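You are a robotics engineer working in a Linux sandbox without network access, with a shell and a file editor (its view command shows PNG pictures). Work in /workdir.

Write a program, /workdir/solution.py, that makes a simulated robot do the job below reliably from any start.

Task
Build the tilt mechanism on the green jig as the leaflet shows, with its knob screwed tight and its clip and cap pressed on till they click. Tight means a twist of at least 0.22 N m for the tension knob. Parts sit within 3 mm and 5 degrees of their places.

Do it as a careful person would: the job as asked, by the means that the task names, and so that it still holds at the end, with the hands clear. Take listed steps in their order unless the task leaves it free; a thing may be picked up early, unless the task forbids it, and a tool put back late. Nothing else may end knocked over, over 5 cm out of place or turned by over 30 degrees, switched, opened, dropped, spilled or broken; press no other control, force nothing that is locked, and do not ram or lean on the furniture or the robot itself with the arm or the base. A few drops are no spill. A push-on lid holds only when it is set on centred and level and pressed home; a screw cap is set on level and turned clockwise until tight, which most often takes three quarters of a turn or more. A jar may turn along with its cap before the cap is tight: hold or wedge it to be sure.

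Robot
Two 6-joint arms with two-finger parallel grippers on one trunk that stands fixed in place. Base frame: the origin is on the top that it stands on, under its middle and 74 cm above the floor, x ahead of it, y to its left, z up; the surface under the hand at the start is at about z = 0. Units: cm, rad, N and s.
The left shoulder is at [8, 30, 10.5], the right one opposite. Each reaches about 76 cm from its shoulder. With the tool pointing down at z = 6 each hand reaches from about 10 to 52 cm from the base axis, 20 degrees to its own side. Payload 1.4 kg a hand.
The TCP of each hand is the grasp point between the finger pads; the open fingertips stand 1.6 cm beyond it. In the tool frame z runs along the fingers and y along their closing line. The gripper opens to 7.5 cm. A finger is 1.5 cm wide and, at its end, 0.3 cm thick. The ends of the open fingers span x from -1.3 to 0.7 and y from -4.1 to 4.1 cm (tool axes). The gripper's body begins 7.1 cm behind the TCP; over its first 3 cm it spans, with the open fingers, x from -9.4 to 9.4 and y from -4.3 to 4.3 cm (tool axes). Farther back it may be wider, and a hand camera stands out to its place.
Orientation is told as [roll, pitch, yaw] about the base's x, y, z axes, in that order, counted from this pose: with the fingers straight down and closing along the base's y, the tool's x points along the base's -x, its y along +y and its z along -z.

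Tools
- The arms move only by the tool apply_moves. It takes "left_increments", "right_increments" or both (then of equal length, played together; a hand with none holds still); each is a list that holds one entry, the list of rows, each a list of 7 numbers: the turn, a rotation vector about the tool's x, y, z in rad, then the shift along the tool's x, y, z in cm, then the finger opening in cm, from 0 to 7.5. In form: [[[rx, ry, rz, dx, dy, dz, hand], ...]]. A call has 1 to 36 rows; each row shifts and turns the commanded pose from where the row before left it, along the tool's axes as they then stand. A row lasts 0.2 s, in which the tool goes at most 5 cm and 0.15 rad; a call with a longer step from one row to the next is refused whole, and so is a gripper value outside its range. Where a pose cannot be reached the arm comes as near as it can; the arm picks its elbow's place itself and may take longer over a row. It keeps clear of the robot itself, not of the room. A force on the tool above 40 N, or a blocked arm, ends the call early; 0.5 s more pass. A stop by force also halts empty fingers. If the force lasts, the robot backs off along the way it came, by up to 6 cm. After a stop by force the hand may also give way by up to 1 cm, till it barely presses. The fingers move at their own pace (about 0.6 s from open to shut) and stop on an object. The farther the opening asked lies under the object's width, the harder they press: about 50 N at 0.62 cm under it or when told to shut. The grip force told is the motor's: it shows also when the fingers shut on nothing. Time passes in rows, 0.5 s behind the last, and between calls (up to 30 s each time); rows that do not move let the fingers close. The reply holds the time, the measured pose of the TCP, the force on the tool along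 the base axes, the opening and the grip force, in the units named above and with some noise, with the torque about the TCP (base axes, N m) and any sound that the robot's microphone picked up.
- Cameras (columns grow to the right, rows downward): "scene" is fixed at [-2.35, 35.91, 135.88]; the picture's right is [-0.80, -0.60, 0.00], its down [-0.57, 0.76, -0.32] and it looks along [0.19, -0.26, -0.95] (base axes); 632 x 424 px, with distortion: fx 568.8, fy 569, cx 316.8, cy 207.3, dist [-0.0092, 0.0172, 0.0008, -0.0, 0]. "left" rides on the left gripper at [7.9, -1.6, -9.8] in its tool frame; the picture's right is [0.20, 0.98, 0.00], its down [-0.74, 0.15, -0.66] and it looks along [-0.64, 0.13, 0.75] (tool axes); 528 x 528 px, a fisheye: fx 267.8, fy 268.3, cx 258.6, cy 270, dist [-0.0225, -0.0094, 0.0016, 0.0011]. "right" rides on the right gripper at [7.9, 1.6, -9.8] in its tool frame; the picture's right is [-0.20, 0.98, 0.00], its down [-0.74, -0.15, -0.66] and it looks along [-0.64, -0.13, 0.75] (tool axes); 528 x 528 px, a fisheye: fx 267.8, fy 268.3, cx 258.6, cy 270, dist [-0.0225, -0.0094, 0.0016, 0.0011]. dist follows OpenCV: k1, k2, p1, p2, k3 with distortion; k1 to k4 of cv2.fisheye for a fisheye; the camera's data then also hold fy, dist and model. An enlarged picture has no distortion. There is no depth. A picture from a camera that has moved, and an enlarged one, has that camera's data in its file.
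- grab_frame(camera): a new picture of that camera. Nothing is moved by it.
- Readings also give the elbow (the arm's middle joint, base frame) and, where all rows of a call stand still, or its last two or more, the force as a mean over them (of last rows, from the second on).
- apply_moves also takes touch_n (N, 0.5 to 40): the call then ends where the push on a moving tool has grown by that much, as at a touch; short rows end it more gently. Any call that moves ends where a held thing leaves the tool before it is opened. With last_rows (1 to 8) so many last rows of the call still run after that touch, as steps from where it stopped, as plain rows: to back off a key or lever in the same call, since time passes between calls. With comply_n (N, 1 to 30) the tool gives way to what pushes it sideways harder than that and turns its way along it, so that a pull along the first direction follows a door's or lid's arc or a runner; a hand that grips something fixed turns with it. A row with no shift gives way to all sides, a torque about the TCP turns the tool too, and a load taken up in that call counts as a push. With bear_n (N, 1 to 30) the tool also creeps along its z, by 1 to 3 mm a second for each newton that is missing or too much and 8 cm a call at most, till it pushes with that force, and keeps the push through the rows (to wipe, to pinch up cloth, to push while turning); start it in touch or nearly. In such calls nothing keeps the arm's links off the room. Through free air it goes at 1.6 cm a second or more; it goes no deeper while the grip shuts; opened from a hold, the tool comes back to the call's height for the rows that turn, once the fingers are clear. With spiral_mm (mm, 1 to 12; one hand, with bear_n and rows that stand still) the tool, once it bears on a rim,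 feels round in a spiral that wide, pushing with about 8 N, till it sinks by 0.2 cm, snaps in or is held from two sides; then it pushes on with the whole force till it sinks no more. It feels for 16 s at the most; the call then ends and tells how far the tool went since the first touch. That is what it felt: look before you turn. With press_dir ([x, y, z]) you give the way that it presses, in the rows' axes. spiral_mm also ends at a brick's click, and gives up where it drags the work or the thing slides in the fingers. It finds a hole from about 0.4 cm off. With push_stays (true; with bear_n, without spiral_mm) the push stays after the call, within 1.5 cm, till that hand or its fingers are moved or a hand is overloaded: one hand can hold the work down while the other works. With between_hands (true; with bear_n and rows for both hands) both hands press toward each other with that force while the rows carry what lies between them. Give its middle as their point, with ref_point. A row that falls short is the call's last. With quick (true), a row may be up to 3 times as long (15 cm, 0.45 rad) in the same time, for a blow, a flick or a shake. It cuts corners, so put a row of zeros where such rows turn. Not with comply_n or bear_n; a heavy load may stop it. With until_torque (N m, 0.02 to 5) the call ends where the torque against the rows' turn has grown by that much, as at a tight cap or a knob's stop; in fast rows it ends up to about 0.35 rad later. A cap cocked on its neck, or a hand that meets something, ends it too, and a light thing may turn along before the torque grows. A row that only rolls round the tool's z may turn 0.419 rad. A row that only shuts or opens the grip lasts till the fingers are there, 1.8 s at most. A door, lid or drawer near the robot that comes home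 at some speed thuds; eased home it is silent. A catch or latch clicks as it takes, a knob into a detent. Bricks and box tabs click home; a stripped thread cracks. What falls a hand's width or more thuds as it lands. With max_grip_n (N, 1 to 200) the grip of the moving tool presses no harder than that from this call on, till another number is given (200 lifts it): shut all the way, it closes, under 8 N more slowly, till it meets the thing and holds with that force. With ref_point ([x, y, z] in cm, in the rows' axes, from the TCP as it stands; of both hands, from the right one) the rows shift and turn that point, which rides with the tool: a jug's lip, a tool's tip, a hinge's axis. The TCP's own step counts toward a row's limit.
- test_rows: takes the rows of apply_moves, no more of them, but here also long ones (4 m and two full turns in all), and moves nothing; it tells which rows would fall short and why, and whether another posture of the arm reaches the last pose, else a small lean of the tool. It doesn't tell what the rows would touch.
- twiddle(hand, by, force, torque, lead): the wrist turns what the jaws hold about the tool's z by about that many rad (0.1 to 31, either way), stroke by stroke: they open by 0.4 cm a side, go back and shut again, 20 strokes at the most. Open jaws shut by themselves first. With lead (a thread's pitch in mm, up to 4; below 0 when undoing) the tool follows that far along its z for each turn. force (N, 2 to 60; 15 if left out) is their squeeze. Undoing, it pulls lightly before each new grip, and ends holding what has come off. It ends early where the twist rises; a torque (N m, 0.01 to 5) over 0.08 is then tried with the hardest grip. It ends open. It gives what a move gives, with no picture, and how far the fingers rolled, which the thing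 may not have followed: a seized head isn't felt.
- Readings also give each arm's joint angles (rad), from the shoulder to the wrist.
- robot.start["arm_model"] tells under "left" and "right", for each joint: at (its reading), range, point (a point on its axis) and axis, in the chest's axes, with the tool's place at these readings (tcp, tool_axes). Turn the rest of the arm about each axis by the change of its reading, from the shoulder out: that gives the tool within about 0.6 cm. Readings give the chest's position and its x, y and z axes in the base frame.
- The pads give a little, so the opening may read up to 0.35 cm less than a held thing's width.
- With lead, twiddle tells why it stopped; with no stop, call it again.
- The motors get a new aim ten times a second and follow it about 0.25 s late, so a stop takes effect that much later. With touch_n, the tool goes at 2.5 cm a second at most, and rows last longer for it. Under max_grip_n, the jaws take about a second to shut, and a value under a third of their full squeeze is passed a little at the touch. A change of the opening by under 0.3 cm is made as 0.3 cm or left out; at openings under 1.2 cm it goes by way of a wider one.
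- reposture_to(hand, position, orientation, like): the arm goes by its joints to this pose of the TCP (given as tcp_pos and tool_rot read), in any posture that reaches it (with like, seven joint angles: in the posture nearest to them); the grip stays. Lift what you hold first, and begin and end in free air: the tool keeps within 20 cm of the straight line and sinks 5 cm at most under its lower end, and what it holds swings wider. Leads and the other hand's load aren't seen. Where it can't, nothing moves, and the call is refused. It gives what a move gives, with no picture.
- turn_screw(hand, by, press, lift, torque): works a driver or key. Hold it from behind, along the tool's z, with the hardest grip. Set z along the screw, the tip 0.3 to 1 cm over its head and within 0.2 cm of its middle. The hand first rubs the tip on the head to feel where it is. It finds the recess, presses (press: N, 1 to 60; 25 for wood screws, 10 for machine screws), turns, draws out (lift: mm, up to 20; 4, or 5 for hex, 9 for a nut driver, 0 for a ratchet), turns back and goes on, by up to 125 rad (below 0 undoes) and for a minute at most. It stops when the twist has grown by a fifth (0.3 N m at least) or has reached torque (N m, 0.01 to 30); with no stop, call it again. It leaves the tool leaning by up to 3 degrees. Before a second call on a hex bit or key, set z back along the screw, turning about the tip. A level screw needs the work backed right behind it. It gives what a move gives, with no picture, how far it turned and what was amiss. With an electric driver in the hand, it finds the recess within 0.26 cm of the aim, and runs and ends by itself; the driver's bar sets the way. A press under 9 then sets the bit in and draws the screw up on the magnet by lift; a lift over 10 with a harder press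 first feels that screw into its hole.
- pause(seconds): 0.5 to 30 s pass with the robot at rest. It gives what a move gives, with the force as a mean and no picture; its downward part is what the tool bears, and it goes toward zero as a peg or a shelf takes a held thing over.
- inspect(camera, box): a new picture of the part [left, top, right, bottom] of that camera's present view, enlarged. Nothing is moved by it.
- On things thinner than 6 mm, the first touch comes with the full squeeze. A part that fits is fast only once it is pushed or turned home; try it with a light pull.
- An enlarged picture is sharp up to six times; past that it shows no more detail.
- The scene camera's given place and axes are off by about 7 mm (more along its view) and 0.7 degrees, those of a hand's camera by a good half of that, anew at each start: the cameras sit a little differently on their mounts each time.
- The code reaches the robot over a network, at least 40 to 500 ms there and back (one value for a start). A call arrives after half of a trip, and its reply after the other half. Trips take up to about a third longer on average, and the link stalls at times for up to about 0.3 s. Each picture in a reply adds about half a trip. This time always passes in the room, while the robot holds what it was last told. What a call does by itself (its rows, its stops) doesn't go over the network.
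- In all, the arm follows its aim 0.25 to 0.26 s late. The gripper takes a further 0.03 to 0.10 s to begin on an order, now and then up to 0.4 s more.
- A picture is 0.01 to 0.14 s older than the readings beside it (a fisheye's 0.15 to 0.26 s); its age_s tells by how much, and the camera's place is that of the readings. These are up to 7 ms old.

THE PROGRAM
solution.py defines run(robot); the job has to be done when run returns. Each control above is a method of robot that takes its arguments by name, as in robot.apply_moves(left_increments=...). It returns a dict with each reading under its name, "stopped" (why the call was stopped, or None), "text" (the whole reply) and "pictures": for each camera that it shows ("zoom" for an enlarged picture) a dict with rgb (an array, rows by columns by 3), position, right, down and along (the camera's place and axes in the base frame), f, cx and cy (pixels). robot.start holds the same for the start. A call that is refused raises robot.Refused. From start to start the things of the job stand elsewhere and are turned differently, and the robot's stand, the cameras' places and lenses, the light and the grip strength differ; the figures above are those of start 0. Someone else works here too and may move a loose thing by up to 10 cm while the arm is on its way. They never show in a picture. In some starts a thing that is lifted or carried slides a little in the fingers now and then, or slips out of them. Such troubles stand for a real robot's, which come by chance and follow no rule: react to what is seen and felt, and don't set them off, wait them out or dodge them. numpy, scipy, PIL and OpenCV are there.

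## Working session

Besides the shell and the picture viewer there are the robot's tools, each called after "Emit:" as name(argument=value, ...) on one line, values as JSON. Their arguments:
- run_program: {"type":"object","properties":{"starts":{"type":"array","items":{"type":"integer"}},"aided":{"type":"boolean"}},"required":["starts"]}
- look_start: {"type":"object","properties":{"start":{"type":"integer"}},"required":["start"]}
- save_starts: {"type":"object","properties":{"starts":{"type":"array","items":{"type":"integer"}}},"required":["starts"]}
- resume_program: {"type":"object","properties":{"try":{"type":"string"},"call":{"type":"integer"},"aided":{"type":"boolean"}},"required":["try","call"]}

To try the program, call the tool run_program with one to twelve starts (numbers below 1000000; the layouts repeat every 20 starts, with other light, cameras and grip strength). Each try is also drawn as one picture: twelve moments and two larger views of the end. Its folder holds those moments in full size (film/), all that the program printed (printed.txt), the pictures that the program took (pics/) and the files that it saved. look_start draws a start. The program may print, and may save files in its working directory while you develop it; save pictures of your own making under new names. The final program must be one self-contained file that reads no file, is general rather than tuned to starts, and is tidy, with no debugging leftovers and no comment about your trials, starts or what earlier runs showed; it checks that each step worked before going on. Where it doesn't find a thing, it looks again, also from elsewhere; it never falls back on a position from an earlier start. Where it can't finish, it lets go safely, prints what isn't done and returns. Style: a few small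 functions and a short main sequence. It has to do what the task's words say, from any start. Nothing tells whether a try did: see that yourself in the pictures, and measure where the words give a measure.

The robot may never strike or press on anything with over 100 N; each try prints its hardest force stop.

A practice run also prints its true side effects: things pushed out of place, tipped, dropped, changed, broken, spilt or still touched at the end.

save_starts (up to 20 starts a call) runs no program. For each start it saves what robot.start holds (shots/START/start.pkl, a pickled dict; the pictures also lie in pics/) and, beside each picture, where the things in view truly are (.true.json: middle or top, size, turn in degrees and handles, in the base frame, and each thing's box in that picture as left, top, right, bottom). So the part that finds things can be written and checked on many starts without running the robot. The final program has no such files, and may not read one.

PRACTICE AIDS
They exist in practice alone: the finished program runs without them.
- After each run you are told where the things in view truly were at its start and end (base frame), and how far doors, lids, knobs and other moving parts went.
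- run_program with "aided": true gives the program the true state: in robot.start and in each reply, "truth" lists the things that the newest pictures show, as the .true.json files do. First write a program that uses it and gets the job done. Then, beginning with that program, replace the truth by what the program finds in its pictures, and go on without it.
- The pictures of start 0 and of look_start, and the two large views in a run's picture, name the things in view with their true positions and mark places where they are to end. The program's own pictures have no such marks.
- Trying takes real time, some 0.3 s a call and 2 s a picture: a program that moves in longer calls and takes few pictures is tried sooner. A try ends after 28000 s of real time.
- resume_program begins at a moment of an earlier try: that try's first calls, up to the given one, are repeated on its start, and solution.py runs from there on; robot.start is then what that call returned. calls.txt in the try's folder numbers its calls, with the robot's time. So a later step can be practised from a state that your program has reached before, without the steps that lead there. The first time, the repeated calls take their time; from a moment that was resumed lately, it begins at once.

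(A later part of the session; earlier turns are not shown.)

```bash
cd /workdir/src; cat c_models.py e_find.py
```

```text
# ---------------------------------------------------------------- the hand, the jig and the parts

STUD = np.array([0.0, -6.2, 0.0])
STUD_TOP = 12.1
PIVOT = np.array([0.0, -0.47, 4.0])
TIPS = np.array([0.2, 0.0, 1.6])
ROUND, SIDE = 24, np.pi / 2
ALL_YAWS, ALL_LEANS, BOTH_WAYS = np.arange(ROUND) * np.pi / 12, np.arange(-3.15, 3.1, 0.1), (0.0, np.pi)
GREEN, BLUE, WHITE = np.array([-0.8, 1.2, -0.4]), np.array([-0.7, 0.0, 0.7]), np.full(3, 0.58)


@functools.lru_cache(maxsize=None)
def hand_shape(width, side):
    """The gripper at this opening with its camera, in the tool's frame; only the fingers have marks."""
    hand = Shape()
    for way in (-1, 1):
        def at(x, out, z):
            return np.array([x, way * (width / 2 + out), z])
        hand.line(at(0.5, 0, 1.6), at(-0.48, 0, 1.6), pitch=0.1).line(at(-0.48, 0, 1.6), at(-2.51, 0, -0.9), pitch=0.15)
        hand.line(at(0.66, 0, 1.6), at(0.66, 0.26, 1.6), pitch=0.08)
        hand.line(at(0.7, 0.31, 1.4), at(0.7, 0.754, -1.164), pitch=0.15)
        hand.line(at(0.7, 0.754, -1.164), at(0.77, 1.449, -3), pitch=0.15)
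        tip, waist, root = ([at(x, out, z) for x in xs for out in outs] for z, xs, outs in (
            (1.6, (-0.48, 0.66), (0, 0.26)), (-1.16, (-2.72, 0.7), (0, 0.75)), (-6, (-9, 0.75), (0.2, 2.6))))
        hand.solid(np.array(tip + waist)).solid(np.array(waist + root))
    hand.block((-9.5, 0.7), (-4.3, 4.3), (-9, -6.4)).block((-8, -1), (-3.2, 3.2), (-18, -9))
    return hand


@functools.lru_cache(maxsize=None)
def camera_shape(side):
    return Shape().block((6, 11.2), (-1.6 * side - 2.2, -1.6 * side + 2.2), (-13.5, -8.2))


def jig_shape():
    jig = Shape().block((-8.98, 8.98), (-11.98, 11.98), (0.06, 0.95)).block((-7.6, 7.6), (-10.2, 10.2), (0.9, 1.3))
    jig.slab(rectangle(0, 0, 9.0, 11.98), 0.09, 0.93, GREEN).slab(rectangle(0, 0, 7.6, 10.2), 1.0, 1.3, -GREEN)
    jig.loop(rectangle(-5.2, -5.5, 0.815, 2.216, 1.32), WHITE, 0.2)
    for x, y in rectangle(0, 0, 6.0, 8.8):
        jig.ring((x, y, 2.1), 0.2, tint=WHITE)
    for way in (-1, 1):
        jig.solid(np.array([(way * x, PIVOT[1] + y, z) for x in (2.93, 3.3)
                            for y, z in ((-2.6, 1.3), (2.6, 1.3), (-1.5, 5.3), (1.5, 5.3))]))
    jig.ring(STUD + 2.8 * Z, 1.11, tint=WHITE).solid(np.vstack([STUD + 1.1 * circle(Z, 12) + Z * z for z in (1.3, 2.78)]))
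    return jig.round([(0.395, 2.8), (0.395, STUD_TOP - 0.1), (0.3, STUD_TOP)], middle=STUD)


def jig_rim():
    rim = Shape()
    for way in (-1, 1):
        rim.block((way * 7.6, way * 9), (-12, 12), (0.5, 1)).block((-9, 9), (way * 10.2, way * 12), (0.5, 1))
    return rim


def leaflet_shape():
    sheet = np.array([(-9.6, -21, 0.3), (-9.6, 21, 0.3), (3.5, 21, 26.5), (3.5, -21, 26.5)])
    leaflet = Shape().loop(sheet, pitch=1.0).block((-9.6, 9.6), (-21, 21), (0, 0.3))
    return leaflet.solid(np.vstack([sheet, [(3.5, -10, 0), (3.5, 10, 0)]]))


def rest_shape():
    """The wooden rest of the pin and the clip, in the pin's frame."""
    return Shape().block((-0.5, 7.5), (-6.9, 2.1), (-2.6, -1.6)).block((1.0, 7.0), (-0.8, 0.8), (-1.6, 0.1))


def robot_shape():
    """The mast and the arms' feet, in the base frame."""
    body = Shape().round([(5.5, 0), (5.5, 3)]).round([(3.5, 3), (3.5, 40)])
    for way in (-1, 1):
        body.round([(5.5, 0), (5.5, 15)], middle=np.array([6, 30 * way, 0])).block((3.5, 10.5), (20 * way, 40 * way), (0, 0.6))
    return body


def washer_shape(radius, height, hole, bevel):
    washer = Shape().round([(radius, bevel), (radius, height - bevel)])
    return washer.ring(Z * (height - bevel), hole).ring(Z * bevel, hole)


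def cup_shape():
    cup = Shape().tube(Z * 0.03, Z * 1.15, 2.1).ring(Z * 0.03, 2.1).ring(Z * 1.15, 2.1)
    cup.ring(Z * 1.2, 1.877).ring(Z * 1.1, 1.777).ring(Z * 0.3, 0.464).ring(Z * 0.03, 0.464)
    spokes = circle(Z, 12)
    for start, end in zip(spokes, np.roll(spokes, 1, axis=0)):
        cup.solid(np.array([radius * spoke + Z * z for spoke in (start, end) for radius in (1.85, 2.1) for z in (0.1, 1.12)]))
    return cup.solid(np.vstack([2.1 * spokes + Z * z for z in (0.03, 0.27)]))


def spring_shape():
    spring = Shape().slab(1.7 * circle(Z, 48)[:, :2], 0.24, 3.76, BLUE).tube(Z * 0.24, Z * 3.76, 1.7, tint=BLUE)
    return spring.solid(np.vstack([1.7 * circle(Z, 16) + Z * z for z in (0.24, 3.76)]))


def knob_shape():
    angles = np.arange(48) * np.pi / 24
    spokes = np.c_[np.cos(angles), np.sin(angles), np.zeros(48)]
    knob = Shape().ring(Z * 3.0, 1.11)
    for radius, z in ((2.37, 0.02), (2.37, 2.79), (2.17, 3.0)):
        knob.loop(spokes * (radius + 0.094 * np.cos(8 * angles))[:, None] + Z * z)
    for spoke in spokes[::6]:
        knob.tube(1.74 * spoke + Z * 0.1, 1.74 * spoke + Z * 2.7, 0.725)
    return knob.solid(np.vstack([radius * spokes[::6] + Z * z for radius, z in ((2.47, 0), (2.47, 2.75), (2.25, 2.97))]))


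def cap_shape():
    return Shape().round([(1.6, 0.79), (1.6, 1.59), (1.4, 1.8)]).round([(1.03, 0.08), (1.03, 0.79)])


def housing_shape():
    housing = Shape().prism(rectangle(-6.255, 0, 8.615, 2.8), 0.03, 2.58).ring(Z * 2.58, 0.43)
    housing.round([(1.865, 2.58), (1.865, 5.19)], middle=-10.14 * X).ring((-10.14, 0, 5.19), 1.508)
    return housing.ring((-5.7, -2.8, 1.25), 0.43, Y).ring((-5.7, 2.8, 1.25), 0.43, Y)


def lever_shape():
    lever = Shape().pillow((-1.22, 1.22), (-1.1, 1.1), (0.0, 1.4), 0.14)
    for start, end in ((-9.11, -1.22), (1.22, 3.08)):
        lever.round([(0.4, start), (0.4, end)], X, 0.87 * Z)
    paddle = np.array([(-9.11, -0.89), (-9.11, 0.89), (-13.33, 1.47), (-13.94, 0.98), (-13.94, -0.98), (-13.33, -1.47)])
    return lever.slab(paddle, 0.2, 1.35, -WHITE, 0.2).solid(np.array([(x, y, z) for x, y in paddle for z in (0.2, 1.35)]))


def pin_shape():
    pin = Shape().round([(0.79, -1.475), (0.9, -1.37), (0.9, -0.08)], X).round([(0.403, 0), (0.403, 6.72)], X)
    return pin.round([(0.288, 6.72), (0.288, 7.59)], X).round([(0.403, 7.59), (0.403, 7.7), (0.2, 8.25)], X)


def clip_shape():
    clip = Shape().prism(rectangle(0, 0, 0.594, 1.186), 4.456, 5.58).prism(rectangle(0, 0, 0.329, 1.2), 3.054, 4.456)
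    for way in (-1, 1):
        clip.prism(rectangle(0, way * 0.755, 0.329, 0.445), 0.0, 3.054)
    return clip


class Hold:
    """A way to hold a part: a point on it, its width there, the hand's yaws and leans, and how far the tips go past."""

    def __init__(self, point, width, yaws=ALL_YAWS, leans=np.arange(-0.25, 0.7, 0.1), depth=0.0, cost=0.0, force=200):
        self.point, self.width, self.leans, self.cost, self.force = point, width, np.array(leans), cost, force
        self.allowed = np.isin(np.arange(ROUND), np.round(np.multiply(yaws, 12 / np.pi)) % ROUND)[:, None]
        self.grasps = np.array([[hand_pose(point, yaw, lean) @ pose(depth * Z - TIPS) for lean in leans] for yaw in ALL_YAWS])


class Thing:
    """Something to be found: its shape, its height where it lies about, and its colour beside the table's.

    The colour is (brightness, red over green, green over blue, spread of the brightness), as logarithms.
    It is looked for on the patch, which is the whole shape if none is given.
    """

    def __init__(self, name, shape, colour, symmetry=1, lying=0.0, patch=None):
        self.name, self.shape, self.colour, self.symmetry, self.lying = name, shape, np.array(colour), symmetry, lying
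        self.patch = patch or shape
        self.middle = (self.patch.skin.min(axis=0) + self.patch.skin.max(axis=0)) / 2
        self.size = norm(self.patch.skin - self.middle, axis=1).max()

    def spread(self, guess, height):
        """How unsure the pose is while the thing stands somewhere near a guess."""
        yaw = 0.001 if self.symmetry == ROUND else 0.3 * self.symmetry
        return np.array([0.01, 0.01, yaw if guess[2, 2] > 0.99 else 0.3, 3.0, 3.0, height])


class Falls:
    """How a part may lie after a fall: the angles about a hinge at which it rests, and further ways to hold it then."""

    def __init__(self, rests, holds, hinge=Y, reversible=False):
        self.rests, self.holds, self.hinge, self.reversible = rests, holds, hinge, reversible


class Part(Thing):
    """A thing to be built in: its seat on the jig, the step at which it enters there, and the ways to hold it."""

    def __init__(self, name, shape, colour, seat, entry, holds, falls, symmetry=1, lying=0.0):
        super().__init__(name, shape, colour, symmetry, lying)
        self.seat, self.mouth, self.holds, self.falls = seat, norm(entry), holds, falls
        self.way = -entry / self.mouth
        self.flip = pivoted(self.middle, np.pi * X)

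    def before(self, margin):
        """The step from the seat to where the part is this far from entering."""
        return -(self.mouth + margin) * self.way

    def turned_like(self, frame, other):
        """The pose that looks the same as frame and is turned most like the other."""
        if self.falls.reversible and frame[:3, 2] @ other[:3, 2] < 0:
            frame = frame @ self.flip
        turn = heading(inv(frame) @ other)
        return frame @ flat(yaw=turn if self.symmetry == ROUND else turn - wrap(turn, 2 * np.pi / self.symmetry))

    def misfit(self, frame):
        """How far this pose is from the seat: the turn, the distance along the part's way, and that across it."""
        miss = gap(self.seat, self.turned_like(frame, self.seat))
        return norm(miss[:3]), -miss[3:] @ self.way, norm(np.cross(miss[3:], self.way))

    def sits(self, frame):
        return (np.abs(self.misfit(frame)) < (0.07, 0.6, 0.7)).all()

    def has_entered(self, frame):
        return (np.array(self.misfit(frame)) < (0.4, self.mouth + 0.5, 1.5)).all()

    def grounded(self, frame):
        """This pose lowered onto the table."""
        return shifted(frame, -Z * (frame[2, 3] if frame[2, 2] > 0.9999 else carry(frame, self.shape.skin)[:, 2].min()))

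    def tipped(self, angle):
        return self.grounded(pose(axes=rot(angle * self.falls.hinge)))

    def laid(self, frame):
        """The pose in which the part comes to rest when it is let go like this over the table."""
        spins = [np.arctan2(-frame[2, 1], -frame[2, 0])] if self.symmetry > 2 else np.pi * np.arange(self.symmetry)
        ups = [frame[:3, :3] @ rot(Z * spin) @ rot(-angle * self.falls.hinge) @ Z for angle in self.falls.rests for spin in spins]
        up = max(ups, key=lambda one: one[2])
        return self.grounded(pivoted(carry(frame, self.middle), unit(np.cross(up, Z)) * np.arccos(min(up[2], 1))) @ frame)

    def disorder(self, frame):
        """0 if the part lies as the parts are laid out, 1 if it rests otherwise on the table, 2 if it leans on something."""
        if frame[2, 2] > 0.997 and abs(frame[2, 3] - self.lying) < 0.9:
            return 0
        return 1 if norm(gap(frame, self.laid(frame)) * [14, 14, 14, 0, 0, 1]) < 0.9 else 2

    def spread(self, guess, height):
        return np.maximum(super().spread(guess, height), np.repeat([0.06 * (self.disorder(guess) == 2), 0], 3))


def round_part(name, shape, colour, seat, mouth, width, tips, waist, rests, symmetry=ROUND, force=200):
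    """A round part that goes straight down into its seat; it is held at the height tips, or across its waist."""
    hold = Hold(tips * Z, width, ALL_YAWS[::ROUND // symmetry], force=force)
    spare = Hold(waist * Z, width, leans=ALL_LEANS, depth=min(waist - tips, 0.7), cost=0.4, force=force)
    return Part(name, shape, colour, pose(seat), mouth * Z, [hold], Falls(rests, [spare], Y, np.pi not in rests), symmetry)


def on_stud(height):
    return STUD + height * Z, STUD_TOP - height


JIG = Thing("green jig", jig_shape(), (-0.3, -0.38, 0.07, 0.5), patch=jig_rim())
ROBOT, LEAFLET, REST = robot_shape(), leaflet_shape(), rest_shape()
STOP = round_part("rubber stop", washer_shape(1.1, 1.5, 0.4, 0.1), (0.37, -0.08, -0.08, 0.35), (0, 7.4, 1.3), 1.1,
                  2.2, 0.45, 0.75, (0, SIDE), force=18)
LEVER = Part("height lever", lever_shape(), (-0.3, -0.11, -0.18, 1.0), flat((0.08, 4.07, 1.3)), 1.15 * Z,
             [Hold(0.35 * Z, 2.2, BOTH_WAYS, (0.15, 0.25, 0.35, 0.45, 0.55))],
             Falls((0,), [Hold(0.35 * Z, 2.2, BOTH_WAYS, cost=1.1), Hold((-5, 0, 0.45), 0.8, BOTH_WAYS, cost=1.2)], X))
HOUSING = Part("rocker housing", housing_shape(), (-0.1, -0.13, -0.2, 0.5), flat(STUD + (-0.08, 0.05, 2.8), -SIDE), 9.3 * Z,
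               [Hold((-10.14, 0, 3.0), 3.73, (SIDE - off, SIDE + off), cost=off) for off in ALL_YAWS[:5]],
               Falls((0, SIDE, -SIDE), [Hold((-10.14, 0, 4.0), 3.73, (SIDE, -SIDE), ALL_LEANS, 0.7, 0.6)], X))
PIN = Part("pivot pin", pin_shape(), (-0.2, 0.08, 0.45, 0.6), flat(PIVOT - 3.3 * X), -8.25 * X,
           [Hold((-1.0, 0, -0.55), 1.8, (0.0,), (0.45, 0.55))],
           Falls((0.064,), [Hold(-0.75 * X, 1.8, BOTH_WAYS, ALL_LEANS, 0.5, 1.1), Hold(2.5 * X, 0.8, BOTH_WAYS, ALL_LEANS, 0.4, 1.2)]),
           lying=2.6)
CLIP = Part("pin clip", clip_shape(), (-0.25, 0.7, -0.05, 0.6), flat(PIVOT * Y + (3.85, 0, 1.3)), 4.0 * Z,
            [Hold(4.6 * Z, 2.37, BOTH_WAYS), Hold(4.6 * Z, 1.19, (-SIDE, SIDE), cost=0.12)],
            Falls((1.511,), [Hold(4.9 * Z, 2.37, BOTH_WAYS, ALL_LEANS, 0.3, 0.12)]), 2, lying=1.0)
CUP = round_part("spring cup", cup_shape(), (0.2, -0.11, -0.15, 0.6), *on_stud(5.38), 4.2, 0.35, 0.6, (0, SIDE, np.pi))
SPRING = round_part("tension spring", spring_shape(), (-0.3, -0.36, -0.52, 0.6), *on_stud(5.68), 3.4, 1.4, 2.0, (0, SIDE))
DISC = round_part("thrust disc", washer_shape(1.9, 0.9, 0.43, 0.08), (0.5, -0.1, -0.13, 0.35), *on_stud(9.68),
                  3.8, 0.3, 0.45, (0, SIDE))
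KNOB = round_part("tension knob", knob_shape(), (-0.75, -0.11, -0.19, 0.45), *on_stud(10.58), 4.99, 0.6, 1.5, (0, SIDE, np.pi), 8)
CAP = round_part("knob cap", cap_shape(), (-0.1, 0.38, 0.5, 0.5), STUD + 12.8 * Z, 0.8, 3.2, 1.0, 1.3, (0, 0.9, SIDE, np.pi))
PARTS = [STOP, LEVER, HOUSING, PIN, CLIP, CUP, SPRING, DISC, KNOB, CAP]


# ---------------------------------------------------------------- searching the table

CELLS = 3
CORNER = np.array([-5.0, -68.0])
CHART = np.dstack([*np.mgrid[0:79 * CELLS, 0:136 * CELLS] / CELLS + CORNER[:, None, None], np.zeros((79 * CELLS, 136 * CELLS))])
IN_REACH = (np.hypot(CHART[..., 0] - 8, np.abs(CHART[..., 1]) - 30) < 58) & (np.abs(CHART[..., 1]) < 60)
LOOSE = np.array([0.3, 0.3, 0.3, 2.0, 2.0, 2.0])
HUES = np.array([[1 / 3, 1 / 3, 1 / 3], [1, -1, 0], [0, 1, -1]], np.float32)


def paint(canvas, outlines):
    """Fills the convex hulls of these lists of (row, column) points."""
    for points in outlines:
        hull = cv2.convexHull(np.clip(16 * points[:, ::-1], -1e6, 1e6).astype(np.int32))
        cv2.fillConvexPoly(canvas, hull, 1, shift=4)
    return canvas


def chart(picture, base, height, known):
    """The table as a map at this height: its colours, and where nothing known is in the way."""
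    points, eye = carry(base, CHART + height * Z), picture.pose[:3, 3]
    pixels = picture.pixels(points).reshape(*CHART.shape[:2], 2)
    seen = picture.shows(pixels) & ((points - eye) @ picture.pose[:3, 2] > 0)
    corners = [carry(inv(base) @ place, hull) for shape, place in known + picture.blockers for hull in shape.hulls]
    eye = carry(inv(base), eye)
    shadows = [eye + (hull - eye) * (eye[2] - height) / np.maximum(eye[2] - hull[:, 2:], 0.5) for hull in corners]
    covered = paint(np.zeros(seen.shape, np.uint8), [(shadow[:, :2] - CORNER) * CELLS for shadow in shadows])
    seen &= cv2.dilate(covered, np.ones((3, 3))) == 0
    return sample(picture.tone, pixels) @ HUES.T, seen


def table_colour(colours, seen):
    warm = seen & (colours[..., 1] + colours[..., 2] > 0.15)
    return np.median(colours[warm], axis=0) if warm.any() else np.zeros(3)


def blank_out(picture, before, base):
    """Paints in the table's colour all that looks as it did in an earlier picture of the same fixed camera."""
    change = cv2.GaussianBlur(picture.tone - before.tone, (0, 0), 0.8)
    change = norm(change - np.median(change, axis=(0, 1)), axis=2)
    picture.tone[change < max(0.1, 4 * np.median(change))] = inv(HUES) @ table_colour(*chart(picture, base, 0.0, []))


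def likeness(colours, colour):
    """How much each of these colours is like that one, from 0 to 1."""
    spread = np.r_[colour[3], [0.42 * norm(colour[1:3])] * 2]
    return np.exp(-(((colours - colour[:3]) / spread) ** 2).sum(axis=-1) / 2).astype(np.float32)


def summed(image, area):
    return cv2.filter2D(image, -1, area, borderType=cv2.BORDER_CONSTANT)


def guesses(thing, rest, picture, base, known, count=4):
    """The likeliest poses of a thing that lies as in rest, by its colour and its footprint, as (score, pose), best first."""
    middle = carry(rest, thing.middle)
    rest = shifted(rest, middle * (-1, -1, 0))
    colours, seen = chart(picture, base, middle[2], known)
    like, seen = likeness(colours - table_colour(colours, seen), thing.colour) * seen, seen.astype(np.float32)
    half = int((thing.size + 1.5) * CELLS)
    yaws = np.arange(48) * np.pi / 24 if thing.symmetry == 1 or rest[2, 2] < 0.9 else [0.0]
    scores = []
    for yaw in yaws:
        inside = paint(np.zeros((2 * half + 1,) * 2, np.float32),
                       [carry(flat(yaw=yaw) @ rest, hull)[:, :2] * CELLS + half for hull in thing.patch.hulls])
        around = cv2.dilate(inside, np.ones((9, 9))) - cv2.dilate(inside, np.ones((3, 3)))
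        means = [summed(like, area) / np.maximum(summed(seen, area), least * area.sum())
                 for area, least in ((inside, 0.7), (around, 0.3))]
        scores.append(means[0] - 2 * means[1])
    best, which, found = np.max(scores, axis=0) * IN_REACH, np.argmax(scores, axis=0), []
    while len(found) < count and best.max() > max([0.1] + [0.5 * score for score, _ in found]):
        cell = np.unravel_index(np.argmax(best), best.shape)
        found.append((best[cell], base @ flat(CHART[cell], yaws[which[cell]]) @ rest))
        best[norm(CHART - CHART[cell], axis=2) < 1.5 + thing.size / 2] = 0
    return found


def close_ups(camera, thing, guess, reach):
    """New pictures of a thing: an enlarged one, after a whole one if that doesn't show it all."""
    zoom = camera.look(carry(guess, thing.middle), thing.size + reach + 0.5)
    return [zoom] if zoom.shows(zoom.pixels(carry(guess, thing.patch.skin))).mean() > 0.9 else [camera.look(), zoom]


def examine(camera, thing, guess, known):
    """Fits a thing near a rough guess, which may have it the wrong way round."""
    pictures = close_ups(camera, thing, guess, 2.5)
    starts = (guess, guess @ pivoted(thing.middle, np.pi * Z)) if thing.symmetry == 1 else (guess,)
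    turns = {1: (-0.08, 0.08), 2: np.arange(1, 12) * np.pi / 12, 8: (-0.26, 0.26), ROUND: ()}[thing.symmetry]
    spread = thing.spread(guess, 1.5 if thing is JIG else camera.height_error)
    fit = max((locate(thing.shape, pictures, start, spread, 2.5, yawed(start, turns), known) for start in starts), key=merit)
    note("examine", thing.name, getattr(camera, "name"), fit.share, fit.count, fit.pose[:3, 3], np.degrees(heading(fit.pose)), judge(thing, fit.pose))
    show(pictures[-1], (thing.shape, fit.pose))
    return fit


def attitudes(part):
    """For each way that a fallen part may lean, its poses at all yaws, with its middle at the origin."""
    rests, hinge = part.falls.rests, part.falls.hinge
    angles = np.arange(0, max(rests) + 0.1, np.pi / 10) if part.symmetry > 2 else np.add.outer(rests, (-0.4, 0, 0.4)).ravel()
    pitches = (0,) if part.symmetry > 2 or part is PIN else (0, -0.2, 0.2)
    yaws = np.arange(0, 2 * np.pi, np.pi / (12 if part.size < 4 else 24))
    return [[pose(axes=rot(yaw * Z) @ rot(pitch * np.cross(hinge, Z)) @ rot(angle * hinge)) @ pose(-part.middle) for yaw in yaws]
            for angle in angles for pitch in pitches]


def settled(part, fit, pictures, known, obstacles, height_error):
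    """Has a loosely fitted part rest on the table, unless the pictures show that it leans on something."""
    middle = carry(fit.pose, part.middle)
    ray, rest, resting = unit(middle - pictures[0].pose[:3, 3]), part.laid(fit.pose), Fit(fit.pose)
    rest = shifted(rest, (carry(rest, part.middle) - middle)[2] * (ray / min(ray[2], -0.3) - Z))
    if obstacles.distance(carry(rest, part.shape.skin) + 0.3 * Z).min() > -0.2:
        resting = refine(part.shape, pictures, rest, part.spread(rest, height_error), (0.4, 0.3, 0.2, 0.1, 0.06, 0.05), known)
    steps = np.outer(np.linspace(-1.5, 1.5, 61), ray)
    room = obstacles.distance(carry(fit.pose, part.shape.skin) + steps[:, None]).min(axis=1)
    best = np.argmin(np.abs(room) + 0.25 * norm(steps, axis=1))
    leaning = shifted(fit.pose, steps[best])
    propped = (carry(leaning, part.shape.skin)[:, 2].min() > 0.6
               or clearance([leaning], [(part.shape, np.eye(4))], obstacles)[0] < 0.6)
    if propped and abs(room[best]) < 0.6 and merit(resting) < 0.75 * merit(fit):
        return Fit(leaning, fit.share, fit.count)
    return Fit(resting.pose, max(resting.share, 0.9 * fit.share), resting.count) if merit(resting) > 0.5 * merit(fit) else resting


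def examine_fallen(camera, part, guess, known, obstacles, seen_before):
    """Fits a part that may lie anyhow in the direction of the guess, on the table or on other things."""
    reach = 1.2 + part.size / 8
    pictures = close_ups(camera, part, guess, reach + 0.5)
    sight_line = np.linspace(pictures[0].pose[:3, 3], carry(guess, part.middle), 400)
    ray = unit(sight_line[-1] - sight_line[0])
    point = sight_line[np.argmax(np.r_[obstacles.distance(sight_line[1:]) < 0, True])]
    reaches, grain = np.geomspace(np.clip(part.size / 6, 0.4, 1.0), 0.05, 7), np.clip(30 / part.size, 4, 14)

    def fits_from(poses, keep):
        starts = slide(part.shape, pictures[0], poses, reach, grain, known, keep)
        return [refine(part.shape, pictures, start, LOOSE, reaches, known) for start in starts]

    others = [fit for poses in attitudes(part) for fit in fits_from(
        [shifted(attitude, point - back * ray) for back in (0, 2.5) for attitude in poses], 1 + (part.symmetry > 2))]
    same = fits_from([shifted(guess, back * ray) for back in (0, -1, 1)], 3)
    same, other = (max((settled(part, fit, pictures, known, obstacles, camera.height_error) for fit in sorted(fits, key=merit)[-6:]),
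                       key=merit, default=Fit(guess)) for fits in (same, others))
    fit = other if merit(other) > (1.12 if seen_before else 1) * merit(same) else same
    if part.falls.reversible and fit.pose[2, 2] < 0:
        fit.pose = fit.pose @ part.flip
    note("fallen", part.name, camera.name, fit.share, fit.count, part.disorder(fit.pose), judge(part, fit.pose, np.eye(4)), "est tilt", np.degrees(np.arccos(np.clip(fit.pose[2, 2], -1, 1))))
    show(pictures[-1], (part.shape, fit.pose))
    return fit


def cartons(picture, base, known):
    """Large patches of cardboard, as upright shapes in the base frame."""
    colours, seen = chart(picture, base, 0.0, known)
    colours -= table_colour(colours, seen)
    brown = (seen & (colours[..., 1] + colours[..., 2] > 0.1)).astype(np.uint8)
    count, labels, sizes, _ = cv2.connectedComponentsWithStats(cv2.morphologyEx(brown, cv2.MORPH_OPEN, np.ones((3, 3))))
    boxes = Shape()
    for label in range(1, count):
        points = CHART[labels == label]
        if sizes[label, cv2.CC_STAT_AREA] > 50 * CELLS ** 2 and points[:, 0].max() > CHART[-3, 0, 0]:
            outline = points[ConvexHull(points[:, :2]).vertices]
            boxes.solid(np.vstack([outline, outline + 10 * Z]))
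    return boxes
```

```bash
cd /workdir/src; cat a_geo.py y_dev.py z_drop.py z_all.py z_res.py; cat ../dev/t2.py
```

```text
"""Builds the chair tilt mechanism on the green jig, with both arms and model-based vision.

Lengths are in cm, angles in rad. A pose is a 4 x 4 matrix. Once the jig is found, all poses
are told in its frame: the origin on the table under its middle, x away from the robot, z up.
"""
import functools
import itertools

import cv2
import numpy as np
from scipy.optimize import least_squares
from scipy.spatial import ConvexHull
from scipy.spatial.transform import Rotation

inv = np.linalg.inv
norm = np.linalg.norm
X, Y, Z = np.eye(3)
DOWN = np.diag([-1.0, 1.0, -1.0])


class Trouble(Exception):
    """A step did not work out."""


# ---------------------------------------------------------------- poses

def rot(vector):
    return cv2.Rodrigues(np.asarray(vector, float))[0]


def rotvec(frames):
    return Rotation.from_matrix(frames[..., :3, :3].reshape(-1, 3, 3)).as_rotvec().reshape(*frames.shape[:-2], 3)


def pose(place=(0, 0, 0), axes=np.eye(3)):
    result = np.eye(4)
    result[:3, :3], result[:3, 3] = axes, place
    return result


def flat(place=(0, 0, 0), yaw=0.0):
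    return pose(place, rot(Z * yaw))


def carry(frame, points):
    return np.asarray(points, float) @ frame[:3, :3].T + frame[:3, 3]


def shifted(frames, shift):
    result = np.array(frames)
    result[..., :3, 3] += shift
    return result


def nudged(frame, step):
    """The pose turned by step[:3] about its own origin and shifted by step[3:], in the outer axes."""
    return pose(frame[:3, 3] + step[3:], rot(step[:3]) @ frame[:3, :3])


def pivoted(point, turn):
    """The motion that turns by this rotation vector about a point."""
    return pose(point, rot(turn)) @ pose(-np.asarray(point))


def yawed(frame, turns):
    return [frame @ flat(yaw=turn) for turn in turns]


def gap(start, goal):
    """The step that nudges start into goal."""
    turn = rotvec(goal[..., :3, :3] @ np.swapaxes(start[..., :3, :3], -1, -2))
    return np.concatenate([turn, goal[..., :3, 3] - start[..., :3, 3]], axis=-1)


def heading(frame):
    return np.arctan2(frame[1, 0] - frame[0, 1], frame[0, 0] + frame[1, 1])


def wrap(angle, period=2 * np.pi):
    return (angle + period / 2) % period - period / 2


def unit(vector):
    return vector / max(norm(vector), 1e-9)


def squared(columns):
    """The rotation nearest to these three axes."""
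    left, _, right = np.linalg.svd(np.transpose(columns))
    return left @ right


def hand_pose(place, yaw=0.0, lean=0.0):
    """A tool pose whose fingers point down, leaning ahead about their closing line."""
    return pose(place, rot(Z * yaw) @ rot(-Y * lean) @ DOWN)


import pickle as _pk, time as _tm, os as _os
np.set_printoptions(precision=2, suppress=True, linewidth=220)
_T0 = _tm.time(); _LOG = []; _N = [0]
def _fmt(a):
    if isinstance(a, np.ndarray):
        if a.shape == (6,): a = np.r_[np.degrees(a[:3]), a[3:]]
        return '[' + ' '.join(f'{v:.2f}' for v in a.ravel()) + ']'
    return f'{a:.2f}' if isinstance(a, float) else str(a)
def note(*args):
    with open('notes.txt', 'a') as f: f.write(f'{len(_LOG):4d} ' + ' '.join(_fmt(a) for a in args) + '\n')
def overlay(pic, *items):
    im = (255 * (pic.data['rgb'] / 255.) ** .7).astype(np.uint8)
    for j, (shape, T) in enumerate(items):
        m, uv, n = pic.outline(shape, T)
        for p, q in zip(uv, n):
            t = np.array([-q[1], q[0]]) * 1.0
            cv2.line(im, tuple(((p - t) * 16).astype(int)), tuple(((p + t) * 16).astype(int)), [(255, 0, 255), (0, 255, 255), (255, 255, 0)][j % 3], 1, cv2.LINE_AA, 4)
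    return im
def show(pic, *items):
    _os.makedirs('ov', exist_ok=True); _N[0] += 1
    cv2.imwrite(f'ov/{len(_LOG):04d}_{_N[0]:03d}.jpg', overlay(pic, *items)[:, :, ::-1], [1, 92])
def dump_scene(pic):
    _os.makedirs('ov', exist_ok=True); cv2.imwrite(f'ov/{len(_LOG):04d}_000.jpg', np.clip(np.exp(pic.tone) - 16, 0, 255).astype(np.uint8)[:, :, ::-1])
DROP = dict(parts=set())
def practice_drop(part):
    if part in DROP['parts']: DROP['parts'].remove(part); DROP['now'] = 1 if DROP['rng'].random() < DROP.get('early', 0.6) else int(DROP['rng'].integers(3, 16))
class Spy:
    """Logs every call; can first replay the log of an earlier try."""
    def __init__(s, robot, replay=None, upto=0):
        s.robot, s.start, s.old = robot, robot.start, []
        if replay:
            s.start, old = _pk.load(open(replay, 'rb')); s.old = old[:upto]
        s.Refused = getattr(robot, 'Refused', Exception)
    def __getattr__(s, name):
        def call(**kw):
            if len(_LOG) < len(s.old):
                n, k, r = s.old[len(_LOG)]
                assert n == name, (len(_LOG), n, name)
                r = dict(r)
                if r.get('pictures'): r['pictures'] = {c: dict(p, rgb=cv2.imdecode(p['rgb'], 1)) for c, p in r['pictures'].items()}
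            elif name == 'apply_moves' and DROP.get('now') and not DROP.update(now=DROP['now'] - 1) and not DROP['now']:
                key = next(iter(kw)); rows = [list(x) for x in kw[key][0]]; k = DROP['rng'].integers(0, len(rows)); rows += [[0.0] * 7] * 3
                for row in rows[k:]: row[6] = 7.5 if len(rows) > 7 else min(7.5, _LOG[-1][2].get(key[:-10] + 'grip_width', 5) + 1.2)
                s.robot.apply_moves(**{key: [rows[:k + 3]]})
                r = dict(s.robot.apply_moves(**{key: [[[0] * 7]]}), stopped='practice'); note('PRACTICE DROP at row', k, 'of', len(rows))
            else:
                r = getattr(s.robot, name)(**kw)
            keep = dict(r)
            if r.get('pictures'): keep['pictures'] = {c: dict(p, rgb=cv2.imencode('.png', p['rgb'])[1]) for c, p in r['pictures'].items()}
            _LOG.append((name, kw, keep)); judge.feed(r)
            extra = [l for l in r['text'].split('\n') if not l.startswith(('time', 'left_', 'right_', 'chest', 'left joints allow', 'right joints allow', 'stops so far')) and l.strip()]
            if name not in ('grab_frame', 'inspect', 'test_rows') and extra: note('   >>', name, ' | '.join(extra)[:300])
            return r
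        return call
    def save(s):
        _pk.dump((s.start, _LOG), open('calls.pkl', 'wb'))
        note('real time', _tm.time() - _T0, 'cpu', _tm.process_time())
def _named():
    g = dict(globals()); d = {k: v for k, v in g.items() if isinstance(v, (Part, Shape)) or (isinstance(v, type) and v.__module__ == Part.__module__)}
    for p in PARTS:
        d[p.name + '.shape'] = p.shape
        for i, h in enumerate(p.holds + p.falls.holds): d[f'{p.name}.{i}'] = h
    return d
def checkpoint(tag, *state):
    ids = {id(v): k for k, v in _named().items()}
    class P(_pk.Pickler):
        def persistent_id(s, o): return 'robot' if isinstance(o, Spy) else ids.get(id(o))
    _os.makedirs('cp', exist_ok=True); note('CHECKPOINT', tag)
    with open(f'cp/{len(_LOG)}.pkl', 'wb') as f: P(f).dump(state)
def restore(robot, run, call):
    import glob
    d = dict(_named(), robot=robot)
    class U(_pk.Unpickler):
        def persistent_load(s, k): return d[k]
    _LOG.extend([('old', {}, {})] * call)
    robot.start = _pk.load(open(glob.glob(f'/workdir/runs/{run}*/calls.pkl')[0], 'rb'))[0]
    judge.jig = None; judge.feed(robot.start)
    return U(open(glob.glob(f'/workdir/runs/{run}*/cp/{call}.pkl')[0], 'rb')).load()
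def true_places(start):
    t = {x['name']: x for x in start['truth']}
    jig = pose([*t['mounting plate']['centre'][:2], 0]); out = {}
    for part in PARTS:
        x = t.get(part.name)
        if x is None: continue
        turn, off = {'height lever': (90, 5.4), 'rocker housing': (0, 6.3), 'pivot pin': (90, -3.35), 'pin clip': (90, 0)}.get(part.name, (0, 0))
        out[part] = inv(jig) @ flat([*x['centre'][:2], part.lying], np.radians(x['yaw'] + turn)) @ pose([off, 0, 0])
    return jig, out

class _Judge:
    """True state beside an estimate, in aided runs."""
    base = np.eye(4); truth = {}; jig = None
    def feed(s, r):
        for t in r.get('truth') or []:
            s.truth[t['name']] = t
            if t['name'] == 'mounting plate' and s.jig is None: s.jig = np.array([*t['centre'][:2], 0])
    def __call__(s, thing, place=None, jig=None):
        t = s.truth.get(thing.name)
        if t is None or s.jig is None: return ''
        c = np.array(t['centre']) - s.jig
        if jig is not None:
            lo, hi = thing.shape.skin.min(0), thing.shape.skin.max(0)
            return f"est-true {_fmt(carry(inv(jig) @ place, (lo + hi) / 2) - c)} tilt {t['tilt']}"
        if place is None: return f"TRUE {_fmt(c)} yaw {t['yaw']} tilt {t['tilt']}"
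        T = true_places(dict(truth=[t, dict(name='mounting plate', centre=s.jig)]))[1][thing]
        d = norm(carry(T, thing.middle) - carry(place, thing.middle))
        return f"{'RIGHT' if d < 2 else 'WRONG'} {d:.2f} {np.degrees(wrap(heading(place) - heading(T), 2 * np.pi / thing.symmetry)) if thing.symmetry < 9 else 0:.1f}"
judge = _Judge()
def run(robot):
    spy = Spy(robot); judge.truth = {}; judge.jig = None; judge.feed(robot.start)
    try: job(spy)
    finally: spy.save()


def job(robot):
    seed = 1 + int(robot.start['pictures']['scene']['rgb'].sum())
    DROP.clear(); DROP['rng'] = rng = np.random.default_rng(seed)
    DROP['parts'] = {p for p in PARTS if rng.random() < 0.4}
    note('DROPS', [p.name for p in PARTS if p in DROP['parts']])
    work(Cell(robot), list(PARTS))
def job(robot):
    work(Cell(robot), list(PARTS))

def job(robot):
    cell, = restore(robot, '020_start110', 212)
    out = []
    for arm in cell.arms:
        arm.fingers(7.5)
        bearing = np.arctan2(*-carry(arm.base, arm.chain.points[0])[1::-1])
        for yaw, lean, up in ((0, 0.5, -0.6), (0, 0.1, -0.25), (-0.8 * arm.side, 0.3, -0.3), (0.8 * arm.side, 0.3, -0.3), (-0.9 * arm.side, 0.55, -0.25)):
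            axes = hand_pose(Z, bearing + yaw, lean)[:3, :3]
            ray = axes @ (up, 0, 1.0); ray /= norm(ray)
            for dist in (19, 22, 25, 28):
                tool = pose(np.array([-1, 4, 2.]) - ray * dist - axes @ arm.given_mount[:3, 3], axes)
                if arm.solve(tool)[1] > 0.08 and tool[2, 3] > 7 and clearance([tool], hand_shapes(arm, 7.5), cell.obstacles())[0] > 2: break
            else:
                continue
            cell.travel(arm, tool); arm.rest()
            pics = [arm.look(), arm.look(np.array([0, 4, 2.]), 5), arm.look(np.array([-10, 4, 2.]), 6)]
            fit = locate(JIG.shape, pics, np.eye(4), [0.03] * 3 + [1.0] * 3, 1.0, blockers=cell.shapes(JIG))
            note("view", arm.name, yaw, lean, dist, fit.share, gap(np.eye(4), fit.pose), judge(LEVER))
            out.append([(p.data, inv(fit.pose) @ p.pose, inv(fit.pose) @ arm.tool, arm.side) for p in pics])
    _pk.dump(out, open('photos.pkl', 'wb'))
import sys,json,glob,pickle,time; sys.path.insert(0,'/workdir')
from solution import *
class Rb:
    def test_rows(s,**k): return dict(text="ok")
def fake(s):
    rb=Rb(); rb.start=pickle.load(open(f'/workdir/shots/{s}/start.pkl','rb')); rb.start['truth']=json.load(open(glob.glob(f'/workdir/shots/{s}/pics/*scene*.true.json')[0]))['things']
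    cell=Cell(rb); jig,pl=true_places(rb.start); cell.take_origin(jig)
    for k,v in pl.items(): cell.remember(k,v)
    for t in rb.start['truth']:
        T=cell.base@flat([*t['centre'][:2],0],np.radians(t['yaw']+90))
        if 'leaflet' in t['name']: cell.fixtures[LEAFLET]=T
        if 'box' in t['name']: cell.fixtures[Shape().block((-t['size'][1]/2,t['size'][1]/2),(-t['size'][0]/2,t['size'][0]/2),(0,10))]=T
    return cell
if __name__=='__main__':
  for s in map(int,sys.argv[1:]) if sys.argv[1:] else range(20):
    cell=fake(s); out=[]; t=time.time()
    for part in PARTS:
        txt=part.name.split()[1][:4]
        while part in cell.places:
            p=plan_carry(cell.arms,part,cell.places[part],cell.obstacles(part))
            if p is None: txt+=' XXXXX'; break
            txt+=f' {p.cost:.1f}{p.arm.name[0]}{np.arctan2(-p.grasp[0,2]*np.cos(heading(p.grasp@pose(axes=DOWN)))-p.grasp[1,2]*np.sin(heading(p.grasp@pose(axes=DOWN))),-p.grasp[2,2])*-100:.0f}'+('*' if p.hold.cost else '')
            if norm(p.goal[:3,3]-part.seat[:3,3])<.01: break
            cell.places[part]=p.goal
        out.append(txt)
        cell.places[part]=part.seat
    print(f'{s:2d}','|'.join(out),round(time.time()-t),flush=True)
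```

```bash
cd /workdir/runs; ls | tail -14; cat 029_start154/printed.txt | tail -5; tail -15 029_start154/notes.txt | cut -c1-220; echo ------; grep -n 'TROUBLE\|plan \|DROP\|>>\|hover\| grip \|FED\|CONFIRM\|refit' 029_start152/notes.txt | tail -32 | cut -c1-220; tail -30 029_start152/printed.txt
```

```text
028_start147
028_start148
029_start104
029_start119
029_start139
029_start147
029_start149
029_start150
029_start151
029_start152
029_start153
029_start154
029_start155
029_start156
Stopped: the left arm can't reach its goal. Not fitted: rubber stop, height lever, rocker housing, pivot pin, pin clip, spring cup, tension spring, thrust disc, tension knob, knob cap.
  27 guess thrust disc 0.79 [8.54 -29.01 0.00]
  28 examine thrust disc scene 0.89 84.99 [8.17 -28.87 -0.03] -0.05 RIGHT 0.05 0.0
  29 guess rubber stop 0.70 [-12.07 33.01 0.00]
  30 examine rubber stop scene 0.81 64.42 [-12.50 32.71 -0.01] -0.05 RIGHT 0.10 0.0
  34 fingers left 0.92 [0.11 -0.10 -0.02 -0.34 -0.09 -0.54] 2.03
  38 fingers left 0.89 [0.10 -0.07 -0.00 -0.38 -0.10 -0.49] 4.05
  42 fingers left 0.88 [0.09 -0.11 0.01 -0.36 -0.11 -0.52] 6.04
  46 fingers right 0.94 [0.13 -0.02 0.09 0.12 -0.29 -0.21] 2.05
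  50 fingers right 0.97 [0.08 -0.03 0.13 0.08 -0.30 -0.16] 4.05
  54 fingers right 0.97 [-0.11 -0.09 0.14 0.10 -0.31 -0.18] 6.04
  58 view left 0.96 [0.26 2.07 -4.41 -0.63 -1.92 -0.69]
  61 view left 0.86 [0.99 -0.76 0.19 -0.18 0.12 -0.23]
  64 view left 0.92 [-0.45 -0.10 -0.09 0.18 -0.48 0.14]
  67 view left 0.94 [0.43 0.02 0.15 0.19 0.54 0.12]
  68 real time 91.78 cpu 12.61
------
295: 525    refit 0.75 179.18 [-0.08 -0.30 -0.01 0.02 -0.00 0.02] slid 0.79 184.95 [-0.39 -2.37 -0.04 -0.01 0.00 0.04] 
315: 545    refit 0.74 177.99 [-0.12 -0.13 0.19 0.03 0.01 0.01] slid 0.77 186.61 [-0.45 -1.97 0.12 0.01 0.01 0.01] 
337: 564    >> apply_moves heard: snap
340: 568    refit 0.60 22.75 [-0.02 0.30 0.13 0.08 0.01 -0.00] slid 0.62 24.17 [-0.16 1.00 0.58 0.11 0.03 -0.04] 
341: 568 FED pin clip 0.03 True [0.53 -0.30 0.44 0.30 -0.01 0.02] TRUE [4.00 -0.60 4.10] yaw -90.0 tilt 2
343: 576 plan spring cup 1.01 left 4.20 -1.30 0.35 [0.00 -6.20 5.38] [0.00 0.00 0.00] goal tilt 0.00 True
345: 581 hover [-0.52 0.08 -0.00 0.05 -0.31 0.59]
348: 596 grip 4.05 52.90 [-1.30 4.80 0.50] [0.52 -0.00 1.92]
349: 599    refit 0.88 156.99 [-0.06 -0.21 0.09 0.04 0.02 -0.01] slid 0.88 156.94 [-0.08 -0.22 0.10 0.04 0.03 -0.01] 
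351: 599 PRACTICE DROP at row 13 of 19
352: 600 TROUBLE the spring cup has slipped out of the fingers
355: 607 plan spring cup 18.45 left 4.20 -0.71 2.45 [-18.00 16.57 2.16] [0.00 0.00 0.00] goal tilt 1.70 False
357: 612 hover [-0.86 -0.70 -0.00 0.67 -0.45 0.04]
360: 624 grip 4.07 52.90 [0.10 -1.00 2.20] [-0.13 0.00 0.86]
361: 627    refit 0.73 70.46 [-0.00 0.09 0.01 -0.02 0.00 0.02] slid 0.73 70.49 [-0.03 0.04 0.06 -0.04 0.01 0.05] 
362: 637 plan spring cup 5.35 left 4.20 -1.57 1.05 [-18.16 16.16 0.76] [0.00 0.00 0.00] goal tilt 0.40 False
366: 643 hover [-89.99 0.00 0.14 0.04 2.16 -2.03]
367: 645 plan spring cup 1.10 left 4.20 0.79 0.35 [0.00 -6.20 5.38] [0.00 0.00 0.00] goal tilt 0.00 True
369: 649 hover [0.36 0.04 -0.00 -0.05 -0.07 -0.02]
372: 661 grip 4.08 53.70 [0.30 0.80 -0.20] [0.34 -0.00 1.86]
373: 664    refit 0.89 156.34 [-0.04 0.06 -0.01 -0.06 0.02 -0.01] slid 0.90 156.67 [-0.07 0.03 -0.01 -0.07 0.02 -0.00] 
377: 669    refit 0.74 262.19 [-0.06 0.04 0.03 -0.06 0.01 0.00] slid 0.74 261.95 [-0.08 -0.00 0.05 -0.07 0.02 0.01] 
380: 674    refit 0.73 257.07 [-0.06 -0.00 0.02 -0.06 0.02 -0.01] slid 0.74 258.83 [-0.09 -0.04 0.04 -0.07 0.02 0.00] 
405: 698    refit 0.68 214.83 [-0.06 0.58 0.02 -0.06 0.02 0.00] slid 0.68 207.89 [-0.10 0.54 0.04 -0.07 0.02 0.02] 
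406: 698 FED spring cup 0.10 False [-0.41 -0.36 -0.18 0.05 0.01 0.10] TRUE [0.10 -6.20 6.00] yaw 139.0 tilt 0
408: 703 CONFIRM spring cup 0.88 [0.06 -0.22 0.00 0.11 -0.04 0.20] TRUE [0.10 -6.20 6.00] yaw 139.0 tilt 0
410: 708 plan tension spring 1.17 right 3.40 0.53 0.45 [0.00 -6.20 5.68] [0.00 0.00 0.00] goal tilt 0.00 True
414: 714 hover [-0.05 0.06 -0.00 -0.22 -0.23 -0.18]
417: 728 grip 3.31 53.00 [1.80 1.40 -0.10] [0.81 0.00 2.81]
418: 731    refit 0.42 20.79 [-0.01 -0.15 0.02 0.03 0.00 0.03] slid 0.57 34.05 [-0.03 -5.90 0.03 0.01 0.01 -0.18] TAKEN
420: 731 TROUBLE the right arm can't reach its goal
421: 731 PRACTICE DROP at row 0 of 4
the pin clip has slipped out of the fingers
the spring cup has slipped out of the fingers
the right arm can't reach its goal
Stopped: the tension spring has slipped out of the fingers. Not fitted: tension spring, thrust disc, tension knob, knob cap.
Traceback (most recent call last):
  File "solution.py", line 2087, in run
    try: job(spy)
         ~~~^^^^^
  File "solution.py", line 2096, in job
    work(Cell(robot), list(PARTS))
    ~~~~^^^^^^^^^^^^^^^^^^^^^^^^^^
  File "solution.py", line 1975, in work
    cell.park(arm)
    ~~~~~~~~~^^^^^
  File "solution.py", line 1356, in park
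    self.swing(arm, goal)
    ~~~~~~~~~~^^^^^^^^^^^
  File "solution.py", line 1347, in swing
    raise Trouble(f"the {self.load.part.name} has slipped out of the fingers")
<run_path>.Trouble: the tension spring has slipped out of the fingers
```

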